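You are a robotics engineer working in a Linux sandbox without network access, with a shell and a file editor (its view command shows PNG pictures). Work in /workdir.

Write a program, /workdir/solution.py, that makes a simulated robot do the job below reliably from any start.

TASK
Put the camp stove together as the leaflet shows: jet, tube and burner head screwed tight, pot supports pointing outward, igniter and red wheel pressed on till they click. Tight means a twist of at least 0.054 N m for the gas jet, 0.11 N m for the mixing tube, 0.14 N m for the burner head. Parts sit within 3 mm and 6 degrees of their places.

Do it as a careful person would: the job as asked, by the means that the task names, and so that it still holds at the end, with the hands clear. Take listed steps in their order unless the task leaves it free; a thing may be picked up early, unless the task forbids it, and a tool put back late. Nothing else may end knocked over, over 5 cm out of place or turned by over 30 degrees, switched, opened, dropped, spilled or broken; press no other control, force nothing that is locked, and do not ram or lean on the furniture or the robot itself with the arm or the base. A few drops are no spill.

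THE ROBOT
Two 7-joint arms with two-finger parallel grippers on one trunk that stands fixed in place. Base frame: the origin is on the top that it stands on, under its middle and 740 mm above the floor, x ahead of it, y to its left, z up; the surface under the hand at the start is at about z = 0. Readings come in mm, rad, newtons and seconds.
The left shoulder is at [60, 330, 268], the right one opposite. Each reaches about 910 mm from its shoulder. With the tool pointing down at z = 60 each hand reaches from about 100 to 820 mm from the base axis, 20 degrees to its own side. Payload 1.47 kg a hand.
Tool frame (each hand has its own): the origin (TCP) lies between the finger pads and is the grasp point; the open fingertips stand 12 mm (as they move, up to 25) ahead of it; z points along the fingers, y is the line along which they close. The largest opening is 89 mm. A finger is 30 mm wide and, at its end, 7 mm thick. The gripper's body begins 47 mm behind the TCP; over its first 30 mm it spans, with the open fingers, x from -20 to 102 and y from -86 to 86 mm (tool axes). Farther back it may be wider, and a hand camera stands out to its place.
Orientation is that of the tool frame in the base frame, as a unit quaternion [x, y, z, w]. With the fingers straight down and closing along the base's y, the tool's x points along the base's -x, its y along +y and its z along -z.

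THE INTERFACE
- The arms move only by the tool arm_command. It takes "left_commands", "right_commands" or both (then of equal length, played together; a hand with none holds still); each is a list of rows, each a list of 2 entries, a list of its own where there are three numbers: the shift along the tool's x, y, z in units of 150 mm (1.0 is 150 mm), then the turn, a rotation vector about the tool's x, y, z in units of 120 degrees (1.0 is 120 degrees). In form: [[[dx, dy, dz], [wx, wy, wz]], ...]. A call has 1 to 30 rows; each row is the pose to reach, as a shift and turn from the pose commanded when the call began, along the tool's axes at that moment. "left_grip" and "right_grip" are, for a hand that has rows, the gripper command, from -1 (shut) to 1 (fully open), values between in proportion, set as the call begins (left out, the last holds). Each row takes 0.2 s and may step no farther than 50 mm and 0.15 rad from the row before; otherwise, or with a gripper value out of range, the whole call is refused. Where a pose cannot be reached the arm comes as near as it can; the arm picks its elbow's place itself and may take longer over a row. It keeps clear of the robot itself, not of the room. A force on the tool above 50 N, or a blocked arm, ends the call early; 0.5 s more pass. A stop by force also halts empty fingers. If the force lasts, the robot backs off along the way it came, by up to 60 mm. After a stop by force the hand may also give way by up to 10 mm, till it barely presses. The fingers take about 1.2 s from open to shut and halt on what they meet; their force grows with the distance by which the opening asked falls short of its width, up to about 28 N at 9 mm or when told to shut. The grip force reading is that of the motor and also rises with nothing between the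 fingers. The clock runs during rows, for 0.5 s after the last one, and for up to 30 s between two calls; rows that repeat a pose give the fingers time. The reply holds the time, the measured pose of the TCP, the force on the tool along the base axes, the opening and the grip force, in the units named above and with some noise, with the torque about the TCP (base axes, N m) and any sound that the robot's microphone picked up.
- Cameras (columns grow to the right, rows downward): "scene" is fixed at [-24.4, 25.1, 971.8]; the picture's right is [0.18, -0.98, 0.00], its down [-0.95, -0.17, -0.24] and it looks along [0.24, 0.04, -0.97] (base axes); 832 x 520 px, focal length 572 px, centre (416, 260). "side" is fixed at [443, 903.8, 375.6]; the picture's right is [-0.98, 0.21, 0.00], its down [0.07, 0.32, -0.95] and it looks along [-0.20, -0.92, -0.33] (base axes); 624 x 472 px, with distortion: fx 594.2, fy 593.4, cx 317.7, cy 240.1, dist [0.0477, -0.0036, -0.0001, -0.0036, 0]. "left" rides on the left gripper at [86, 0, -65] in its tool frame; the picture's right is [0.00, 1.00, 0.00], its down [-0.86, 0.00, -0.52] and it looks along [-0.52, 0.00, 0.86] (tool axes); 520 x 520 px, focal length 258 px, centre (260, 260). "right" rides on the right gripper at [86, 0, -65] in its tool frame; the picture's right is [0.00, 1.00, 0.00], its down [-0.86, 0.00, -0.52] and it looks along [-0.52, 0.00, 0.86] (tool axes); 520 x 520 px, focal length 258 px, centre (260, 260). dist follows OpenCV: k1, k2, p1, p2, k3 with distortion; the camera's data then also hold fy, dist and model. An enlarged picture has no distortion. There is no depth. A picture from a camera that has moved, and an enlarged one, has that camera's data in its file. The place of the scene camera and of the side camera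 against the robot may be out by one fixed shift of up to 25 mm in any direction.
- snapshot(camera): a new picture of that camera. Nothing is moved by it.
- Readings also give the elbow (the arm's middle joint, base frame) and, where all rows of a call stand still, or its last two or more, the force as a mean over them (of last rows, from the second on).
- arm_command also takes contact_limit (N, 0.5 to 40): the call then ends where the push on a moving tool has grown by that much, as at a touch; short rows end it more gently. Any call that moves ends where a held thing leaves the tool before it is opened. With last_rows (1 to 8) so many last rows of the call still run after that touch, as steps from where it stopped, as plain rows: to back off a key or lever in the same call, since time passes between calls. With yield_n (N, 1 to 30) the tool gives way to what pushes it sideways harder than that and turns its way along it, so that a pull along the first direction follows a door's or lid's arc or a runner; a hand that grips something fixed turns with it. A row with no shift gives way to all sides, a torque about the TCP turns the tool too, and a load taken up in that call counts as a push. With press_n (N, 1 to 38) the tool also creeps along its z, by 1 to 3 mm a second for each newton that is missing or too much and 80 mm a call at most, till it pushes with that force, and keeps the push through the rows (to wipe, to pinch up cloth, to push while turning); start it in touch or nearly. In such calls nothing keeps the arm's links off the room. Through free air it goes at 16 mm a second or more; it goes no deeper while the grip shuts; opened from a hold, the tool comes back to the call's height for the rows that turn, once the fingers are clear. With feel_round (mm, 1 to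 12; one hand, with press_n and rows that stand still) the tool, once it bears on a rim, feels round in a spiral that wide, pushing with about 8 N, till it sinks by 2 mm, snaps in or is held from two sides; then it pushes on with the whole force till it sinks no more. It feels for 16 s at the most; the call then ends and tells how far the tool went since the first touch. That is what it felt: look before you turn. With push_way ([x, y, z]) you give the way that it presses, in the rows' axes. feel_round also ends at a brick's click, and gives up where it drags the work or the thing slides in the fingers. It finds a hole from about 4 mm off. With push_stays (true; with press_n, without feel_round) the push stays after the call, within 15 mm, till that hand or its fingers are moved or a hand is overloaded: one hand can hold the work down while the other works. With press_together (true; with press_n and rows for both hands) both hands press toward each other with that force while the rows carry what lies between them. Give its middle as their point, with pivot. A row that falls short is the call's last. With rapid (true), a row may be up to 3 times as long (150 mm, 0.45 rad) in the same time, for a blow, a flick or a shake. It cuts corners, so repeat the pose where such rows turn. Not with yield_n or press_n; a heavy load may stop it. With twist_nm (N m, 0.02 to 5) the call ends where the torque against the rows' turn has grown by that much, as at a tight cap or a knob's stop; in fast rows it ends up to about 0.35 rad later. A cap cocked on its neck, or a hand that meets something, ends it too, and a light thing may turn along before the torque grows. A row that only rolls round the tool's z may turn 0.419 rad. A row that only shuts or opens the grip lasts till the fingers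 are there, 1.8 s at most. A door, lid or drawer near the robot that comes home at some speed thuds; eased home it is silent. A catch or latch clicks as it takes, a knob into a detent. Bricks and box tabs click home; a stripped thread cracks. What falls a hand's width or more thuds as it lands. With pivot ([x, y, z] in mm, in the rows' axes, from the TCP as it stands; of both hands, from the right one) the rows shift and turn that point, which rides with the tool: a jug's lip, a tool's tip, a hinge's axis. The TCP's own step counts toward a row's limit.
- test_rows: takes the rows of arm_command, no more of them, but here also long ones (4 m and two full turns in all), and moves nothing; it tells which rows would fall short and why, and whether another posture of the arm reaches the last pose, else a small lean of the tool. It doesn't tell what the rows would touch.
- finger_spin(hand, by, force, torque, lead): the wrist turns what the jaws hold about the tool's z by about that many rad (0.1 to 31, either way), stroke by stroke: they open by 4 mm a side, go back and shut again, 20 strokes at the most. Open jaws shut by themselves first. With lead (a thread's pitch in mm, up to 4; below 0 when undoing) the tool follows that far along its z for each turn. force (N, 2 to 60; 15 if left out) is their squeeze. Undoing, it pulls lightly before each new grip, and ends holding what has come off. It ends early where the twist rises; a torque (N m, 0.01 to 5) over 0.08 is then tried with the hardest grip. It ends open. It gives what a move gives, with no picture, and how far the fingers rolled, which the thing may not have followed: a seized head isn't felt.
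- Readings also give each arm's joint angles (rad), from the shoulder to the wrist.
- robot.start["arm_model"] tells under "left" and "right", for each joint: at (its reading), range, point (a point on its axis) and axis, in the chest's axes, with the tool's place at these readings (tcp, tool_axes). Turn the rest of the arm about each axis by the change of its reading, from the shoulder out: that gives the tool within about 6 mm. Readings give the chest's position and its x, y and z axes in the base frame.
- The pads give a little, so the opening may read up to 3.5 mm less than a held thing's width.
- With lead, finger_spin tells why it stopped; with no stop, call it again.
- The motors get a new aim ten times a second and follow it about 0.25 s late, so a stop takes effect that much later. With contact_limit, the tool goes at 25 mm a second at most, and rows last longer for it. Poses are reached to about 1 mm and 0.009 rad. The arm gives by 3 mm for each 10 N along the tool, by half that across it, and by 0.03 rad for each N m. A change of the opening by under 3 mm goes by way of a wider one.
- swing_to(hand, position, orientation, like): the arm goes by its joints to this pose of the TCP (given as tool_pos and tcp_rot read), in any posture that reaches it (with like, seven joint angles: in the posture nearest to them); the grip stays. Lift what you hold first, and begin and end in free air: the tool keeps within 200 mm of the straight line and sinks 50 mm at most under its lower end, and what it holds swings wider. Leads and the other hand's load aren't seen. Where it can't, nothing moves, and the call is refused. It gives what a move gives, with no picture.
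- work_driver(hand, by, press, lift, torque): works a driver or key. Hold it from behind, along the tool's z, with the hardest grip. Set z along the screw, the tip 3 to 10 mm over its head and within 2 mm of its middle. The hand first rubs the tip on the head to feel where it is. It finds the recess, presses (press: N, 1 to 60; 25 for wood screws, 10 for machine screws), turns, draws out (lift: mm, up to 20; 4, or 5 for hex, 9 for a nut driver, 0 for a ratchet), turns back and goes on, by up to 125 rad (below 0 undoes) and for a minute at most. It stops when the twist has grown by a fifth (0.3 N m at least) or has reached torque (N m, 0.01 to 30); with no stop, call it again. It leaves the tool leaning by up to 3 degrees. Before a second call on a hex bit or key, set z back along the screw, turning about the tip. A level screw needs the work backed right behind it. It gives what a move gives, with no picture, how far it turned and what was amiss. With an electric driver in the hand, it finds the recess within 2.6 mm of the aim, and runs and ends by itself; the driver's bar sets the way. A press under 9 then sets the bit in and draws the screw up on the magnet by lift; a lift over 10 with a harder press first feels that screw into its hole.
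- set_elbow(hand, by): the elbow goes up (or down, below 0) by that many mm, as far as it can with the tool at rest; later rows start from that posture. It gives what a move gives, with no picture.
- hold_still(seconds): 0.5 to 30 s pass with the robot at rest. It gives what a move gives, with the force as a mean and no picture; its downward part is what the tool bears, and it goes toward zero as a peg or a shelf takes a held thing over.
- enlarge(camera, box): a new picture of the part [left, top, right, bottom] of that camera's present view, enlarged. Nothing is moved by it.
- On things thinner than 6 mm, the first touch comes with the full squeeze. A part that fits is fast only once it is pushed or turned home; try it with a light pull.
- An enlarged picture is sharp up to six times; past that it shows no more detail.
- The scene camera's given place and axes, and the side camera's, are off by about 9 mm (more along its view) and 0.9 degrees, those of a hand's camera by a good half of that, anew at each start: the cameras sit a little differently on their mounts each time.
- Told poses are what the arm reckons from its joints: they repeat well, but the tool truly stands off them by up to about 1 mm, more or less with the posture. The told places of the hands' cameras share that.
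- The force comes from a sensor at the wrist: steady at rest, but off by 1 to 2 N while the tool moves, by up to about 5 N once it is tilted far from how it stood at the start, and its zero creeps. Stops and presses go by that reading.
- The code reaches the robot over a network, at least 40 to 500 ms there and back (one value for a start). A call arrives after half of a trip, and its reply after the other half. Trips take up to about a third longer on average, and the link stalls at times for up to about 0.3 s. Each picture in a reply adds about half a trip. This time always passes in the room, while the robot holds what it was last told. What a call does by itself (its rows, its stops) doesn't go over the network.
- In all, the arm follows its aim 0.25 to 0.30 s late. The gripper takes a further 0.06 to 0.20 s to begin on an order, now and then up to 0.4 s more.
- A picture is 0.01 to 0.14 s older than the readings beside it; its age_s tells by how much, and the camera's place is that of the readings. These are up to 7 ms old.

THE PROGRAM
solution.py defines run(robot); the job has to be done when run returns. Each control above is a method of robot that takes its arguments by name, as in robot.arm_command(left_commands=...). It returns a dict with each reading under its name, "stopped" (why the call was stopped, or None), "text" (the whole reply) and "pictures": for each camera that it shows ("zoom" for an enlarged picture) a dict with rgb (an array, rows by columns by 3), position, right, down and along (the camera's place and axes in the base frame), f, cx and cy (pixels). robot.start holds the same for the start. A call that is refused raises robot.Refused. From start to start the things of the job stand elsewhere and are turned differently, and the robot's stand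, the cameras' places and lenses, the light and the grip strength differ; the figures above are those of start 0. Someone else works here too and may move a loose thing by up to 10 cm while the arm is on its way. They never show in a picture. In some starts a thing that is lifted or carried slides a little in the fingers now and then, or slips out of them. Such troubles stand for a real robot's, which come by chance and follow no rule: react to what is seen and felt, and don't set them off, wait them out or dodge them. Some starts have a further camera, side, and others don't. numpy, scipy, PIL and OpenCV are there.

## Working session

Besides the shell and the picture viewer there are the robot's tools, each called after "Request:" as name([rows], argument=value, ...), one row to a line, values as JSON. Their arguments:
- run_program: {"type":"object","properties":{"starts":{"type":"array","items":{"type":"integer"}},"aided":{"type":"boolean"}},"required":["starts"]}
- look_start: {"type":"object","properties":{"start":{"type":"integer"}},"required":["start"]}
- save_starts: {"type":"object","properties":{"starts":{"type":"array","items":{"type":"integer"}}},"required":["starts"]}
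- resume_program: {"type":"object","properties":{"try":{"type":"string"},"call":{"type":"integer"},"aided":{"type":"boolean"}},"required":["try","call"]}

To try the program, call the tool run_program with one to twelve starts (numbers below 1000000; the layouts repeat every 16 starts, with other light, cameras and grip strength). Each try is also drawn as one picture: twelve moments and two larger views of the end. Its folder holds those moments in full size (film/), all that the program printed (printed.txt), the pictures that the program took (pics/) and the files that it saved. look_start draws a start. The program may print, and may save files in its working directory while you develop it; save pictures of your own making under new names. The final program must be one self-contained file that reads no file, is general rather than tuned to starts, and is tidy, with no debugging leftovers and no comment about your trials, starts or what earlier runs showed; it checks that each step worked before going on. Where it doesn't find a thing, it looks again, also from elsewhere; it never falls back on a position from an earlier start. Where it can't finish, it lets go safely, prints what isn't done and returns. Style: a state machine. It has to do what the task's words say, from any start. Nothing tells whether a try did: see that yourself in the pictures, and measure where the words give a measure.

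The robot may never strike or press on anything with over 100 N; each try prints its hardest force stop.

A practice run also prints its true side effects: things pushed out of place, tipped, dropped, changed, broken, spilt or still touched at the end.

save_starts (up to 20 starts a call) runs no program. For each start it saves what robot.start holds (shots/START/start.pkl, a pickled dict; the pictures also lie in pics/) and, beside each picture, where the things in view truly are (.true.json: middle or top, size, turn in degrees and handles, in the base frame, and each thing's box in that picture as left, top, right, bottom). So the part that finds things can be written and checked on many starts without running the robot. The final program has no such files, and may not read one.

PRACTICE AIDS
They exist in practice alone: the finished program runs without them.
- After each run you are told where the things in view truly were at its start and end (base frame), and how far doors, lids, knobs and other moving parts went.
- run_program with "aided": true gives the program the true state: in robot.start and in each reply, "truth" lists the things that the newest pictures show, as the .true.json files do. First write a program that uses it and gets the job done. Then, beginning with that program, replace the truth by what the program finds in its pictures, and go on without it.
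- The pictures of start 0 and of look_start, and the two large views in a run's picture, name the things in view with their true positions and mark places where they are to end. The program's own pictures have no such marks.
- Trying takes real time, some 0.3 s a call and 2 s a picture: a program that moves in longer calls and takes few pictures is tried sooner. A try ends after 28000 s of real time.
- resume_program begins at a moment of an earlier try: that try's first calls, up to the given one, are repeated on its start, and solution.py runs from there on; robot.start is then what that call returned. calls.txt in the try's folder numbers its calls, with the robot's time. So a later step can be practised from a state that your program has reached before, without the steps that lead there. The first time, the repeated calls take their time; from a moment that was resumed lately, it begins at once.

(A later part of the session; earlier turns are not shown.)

```bash
cd /workdir && for s in 4000 4001 4002 4003 4004 4005 4006 4007 4008; do echo "== $s"; cat runs/036_start$s/printed.txt; done
```

```text
== 4000
gas jet: 0.10 N m after 2.99 turns
gas jet: 0.6 mm high, 0.4 mm aside, leaning by 0.2 degrees
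mixing tube: 0.19 N m after 3.01 turns
mixing tube: 0.1 mm high, 0.0 mm aside, leaning by 0.1 degrees
air collar: 0.4 mm high, 0.8 mm aside, leaning by 0.1 degrees
carry: the wind guard has left the fingers
carry: the wind guard has left the fingers
carry: swing_to was refused: it found no way there; nothing moved
wind guard: -0.1 mm high, 0.4 mm aside, leaning by 0.0 degrees
burner head: 0.27 N m after 3.05 turns
burner head: -0.2 mm high, 0.2 mm aside, leaning by 0.1 degrees
igniter: -0.7 mm high, 0.1 mm aside, leaning by 0.1 degrees
pot support: -0.6 mm high, 1.2 mm aside, leaning by 0.4 degrees
pot support: -0.2 mm high, 0.4 mm aside, leaning by 0.2 degrees
pot support: -0.2 mm high, 1.1 mm aside, leaning by 3.2 degrees
pot support: -0.5 mm high, 1.2 mm aside, leaning by 3.5 degrees
valve wheel: 0.4 mm high, 0.4 mm aside, leaning by 0.3 degrees
The stove is put together.
== 4001
gas jet: 0.27 N m after 3.01 turns
gas jet: 0.4 mm high, 0.2 mm aside, leaning by 0.1 degrees
mixing tube: 0.19 N m after 2.98 turns
mixing tube: -0.0 mm high, 0.2 mm aside, leaning by 0.2 degrees
grasp: the arm fell short
air collar: 0.3 mm high, 0.9 mm aside, leaning by 0.3 degrees
wind guard: -0.2 mm high, 0.5 mm aside, leaning by 0.1 degrees
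burner head: 0.25 N m after 3.05 turns
burner head: -0.3 mm high, 0.1 mm aside, leaning by 0.1 degrees
igniter: 0.4 mm high, 0.5 mm aside, leaning by 0.0 degrees
pot support: -0.1 mm high, 0.3 mm aside, leaning by 0.1 degrees
pot support: -0.5 mm high, 1.3 mm aside, leaning by 0.9 degrees
pot support: -0.5 mm high, 0.8 mm aside, leaning by 0.4 degrees
pot support: 0.3 mm high, 0.7 mm aside, leaning by 2.4 degrees
valve wheel: -0.2 mm high, 0.7 mm aside, leaning by 0.2 degrees
The stove is put together.
== 4002
aim: swing_to was refused: it found no way there; nothing moved
gas jet: 0.14 N m after 3.05 turns
gas jet: 0.8 mm high, 0.6 mm aside, leaning by 0.1 degrees
mixing tube: 0.20 N m after 2.98 turns
mixing tube: -0.1 mm high, 0.1 mm aside, leaning by 0.0 degrees
air collar: 0.3 mm high, 0.6 mm aside, leaning by 0.4 degrees
wind guard: 0.0 mm high, 0.4 mm aside, leaning by 0.1 degrees
burner head: 0.25 N m after 3.05 turns
burner head: -0.2 mm high, 0.1 mm aside, leaning by 0.1 degrees
igniter: 0.5 mm high, 0.3 mm aside, leaning by 0.1 degrees
pot support: -0.2 mm high, 0.6 mm aside, leaning by 0.1 degrees
pot support: -0.5 mm high, 0.4 mm aside, leaning by 2.0 degrees
pot support: -0.4 mm high, 1.0 mm aside, leaning by 0.6 degrees
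pot support: 0.0 mm high, 0.4 mm aside, leaning by 2.8 degrees
valve wheel: 0.3 mm high, 0.1 mm aside, leaning by 0.2 degrees
The stove is put together.
== 4003
gas jet: 0.10 N m after 2.99 turns
gas jet: 0.7 mm high, 0.5 mm aside, leaning by 0.1 degrees
mixing tube: 0.19 N m after 2.99 turns
mixing tube: -0.2 mm high, 0.2 mm aside, leaning by 0.2 degrees
air collar: 0.1 mm high, 0.3 mm aside, leaning by 0.6 degrees
wind guard: -0.1 mm high, 0.3 mm aside, leaning by 0.2 degrees
burner head: 0.25 N m after 3.05 turns
burner head: -0.3 mm high, 0.1 mm aside, leaning by 0.2 degrees
igniter: 0.6 mm high, 0.5 mm aside, leaning by 0.1 degrees
pot support: 0.0 mm high, 0.7 mm aside, leaning by 3.9 degrees
pot support: -0.8 mm high, 1.3 mm aside, leaning by 1.9 degrees
pot support: 0.1 mm high, 0.7 mm aside, leaning by 4.0 degrees
pot support: -0.2 mm high, 0.4 mm aside, leaning by 0.1 degrees
valve wheel: 0.5 mm high, 0.2 mm aside, leaning by 0.2 degrees
The stove is put together.
== 4004
gas jet: 0.11 N m after 3.01 turns
gas jet: 0.8 mm high, 0.6 mm aside, leaning by 0.1 degrees
mixing tube: 0.19 N m after 3.00 turns
mixing tube: 0.1 mm high, 0.0 mm aside, leaning by 0.1 degrees
air collar: 0.3 mm high, 0.8 mm aside, leaning by 0.7 degrees
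wind guard: -0.1 mm high, 0.3 mm aside, leaning by 0.1 degrees
burner head: 0.27 N m after 3.05 turns
burner head: -0.3 mm high, 0.2 mm aside, leaning by 0.1 degrees
igniter: -0.0 mm high, 0.3 mm aside, leaning by 0.3 degrees
pot support: 0.2 mm high, 0.8 mm aside, leaning by 3.9 degrees
pot support: 0.2 mm high, 0.7 mm aside, leaning by 2.3 degrees
pot support: -0.1 mm high, 1.4 mm aside, leaning by 0.7 degrees
pot support: -0.5 mm high, 0.4 mm aside, leaning by 1.9 degrees
valve wheel: 0.1 mm high, 0.1 mm aside, leaning by 0.0 degrees
The stove is put together.
== 4005
gas jet: 0.24 N m after 3.01 turns
gas jet: 0.7 mm high, 0.6 mm aside, leaning by 0.0 degrees
mixing tube: 0.19 N m after 2.99 turns
mixing tube: -0.0 mm high, 0.2 mm aside, leaning by 0.0 degrees
air collar: 0.4 mm high, 0.3 mm aside, leaning by 0.6 degrees
wind guard: -0.1 mm high, 0.3 mm aside, leaning by 0.0 degrees
burner head: 0.27 N m after 3.05 turns
burner head: -0.3 mm high, 0.1 mm aside, leaning by 0.1 degrees
igniter: 0.0 mm high, 0.1 mm aside, leaning by 0.1 degrees
pot support: -0.2 mm high, 0.8 mm aside, leaning by 3.5 degrees
pot support: 0.2 mm high, 0.9 mm aside, leaning by 3.6 degrees
pot support: 0.4 mm high, 0.7 mm aside, leaning by 2.9 degrees
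pot support: -0.6 mm high, 1.0 mm aside, leaning by 0.7 degrees
valve wheel: -0.1 mm high, 0.2 mm aside, leaning by 0.2 degrees
The stove is put together.
== 4006
gas jet: 0.29 N m after 3.01 turns
gas jet: 0.9 mm high, 0.5 mm aside, leaning by 0.0 degrees
mixing tube: 0.20 N m after 2.98 turns
mixing tube: -0.2 mm high, 0.1 mm aside, leaning by 0.1 degrees
air collar: 0.3 mm high, 0.5 mm aside, leaning by 0.4 degrees
wind guard: -0.1 mm high, 0.4 mm aside, leaning by 0.1 degrees
burner head: 0.32 N m after 3.05 turns
burner head: -0.3 mm high, 0.2 mm aside, leaning by 0.1 degrees
igniter: 0.7 mm high, 0.4 mm aside, leaning by 0.2 degrees
pot support: -0.0 mm high, 0.7 mm aside, leaning by 3.7 degrees
pot support: -0.0 mm high, 1.1 mm aside, leaning by 4.0 degrees
pot support: 0.0 mm high, 1.2 mm aside, leaning by 4.1 degrees
pot support: -0.1 mm high, 0.6 mm aside, leaning by 3.8 degrees
valve wheel: 0.2 mm high, 0.1 mm aside, leaning by 0.2 degrees
The stove is put together.
== 4007
gas jet: 0.24 N m after 3.00 turns
gas jet: 0.5 mm high, 0.4 mm aside, leaning by 0.2 degrees
mixing tube: 0.20 N m after 2.99 turns
mixing tube: -0.1 mm high, 0.2 mm aside, leaning by 0.1 degrees
air collar: 0.4 mm high, 0.5 mm aside, leaning by 0.2 degrees
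wind guard: -0.2 mm high, 0.5 mm aside, leaning by 0.1 degrees
burner head: 0.24 N m after 3.04 turns
burner head: -0.5 mm high, 0.2 mm aside, leaning by 0.0 degrees
carry: swing_to was refused: it found no way there; nothing moved
igniter: -0.2 mm high, 0.3 mm aside, leaning by 0.4 degrees
pot support: 0.2 mm high, 0.6 mm aside, leaning by 3.8 degrees
pot support: 0.2 mm high, 0.8 mm aside, leaning by 3.8 degrees
pot support: 0.4 mm high, 0.8 mm aside, leaning by 4.0 degrees
pot support: -0.4 mm high, 0.2 mm aside, leaning by 0.3 degrees
valve wheel: 0.5 mm high, 0.2 mm aside, leaning by 0.2 degrees
The stove is put together.
== 4008
gas jet: 0.20 N m after 3.00 turns
gas jet: 0.4 mm high, 0.2 mm aside, leaning by 0.3 degrees
mixing tube: 0.19 N m after 2.98 turns
mixing tube: -0.2 mm high, 0.1 mm aside, leaning by 0.0 degrees
air collar: 0.2 mm high, 0.6 mm aside, leaning by 0.6 degrees
wind guard: -0.1 mm high, 0.2 mm aside, leaning by 0.1 degrees
burner head: 0.24 N m after 3.05 turns
burner head: -0.2 mm high, 0.1 mm aside, leaning by 0.1 degrees
igniter: -0.5 mm high, 0.4 mm aside, leaning by 0.0 degrees
pot support: -0.1 mm high, 0.6 mm aside, leaning by 3.6 degrees
pot support: -0.5 mm high, 0.7 mm aside, leaning by 1.5 degrees
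pot support: 0.0 mm high, 1.3 mm aside, leaning by 2.5 degrees
pot support: -0.3 mm high, 0.6 mm aside, leaning by 0.5 degrees
valve wheel: 0.5 mm high, 0.4 mm aside, leaning by 0.3 degrees
The stove is put together.
```

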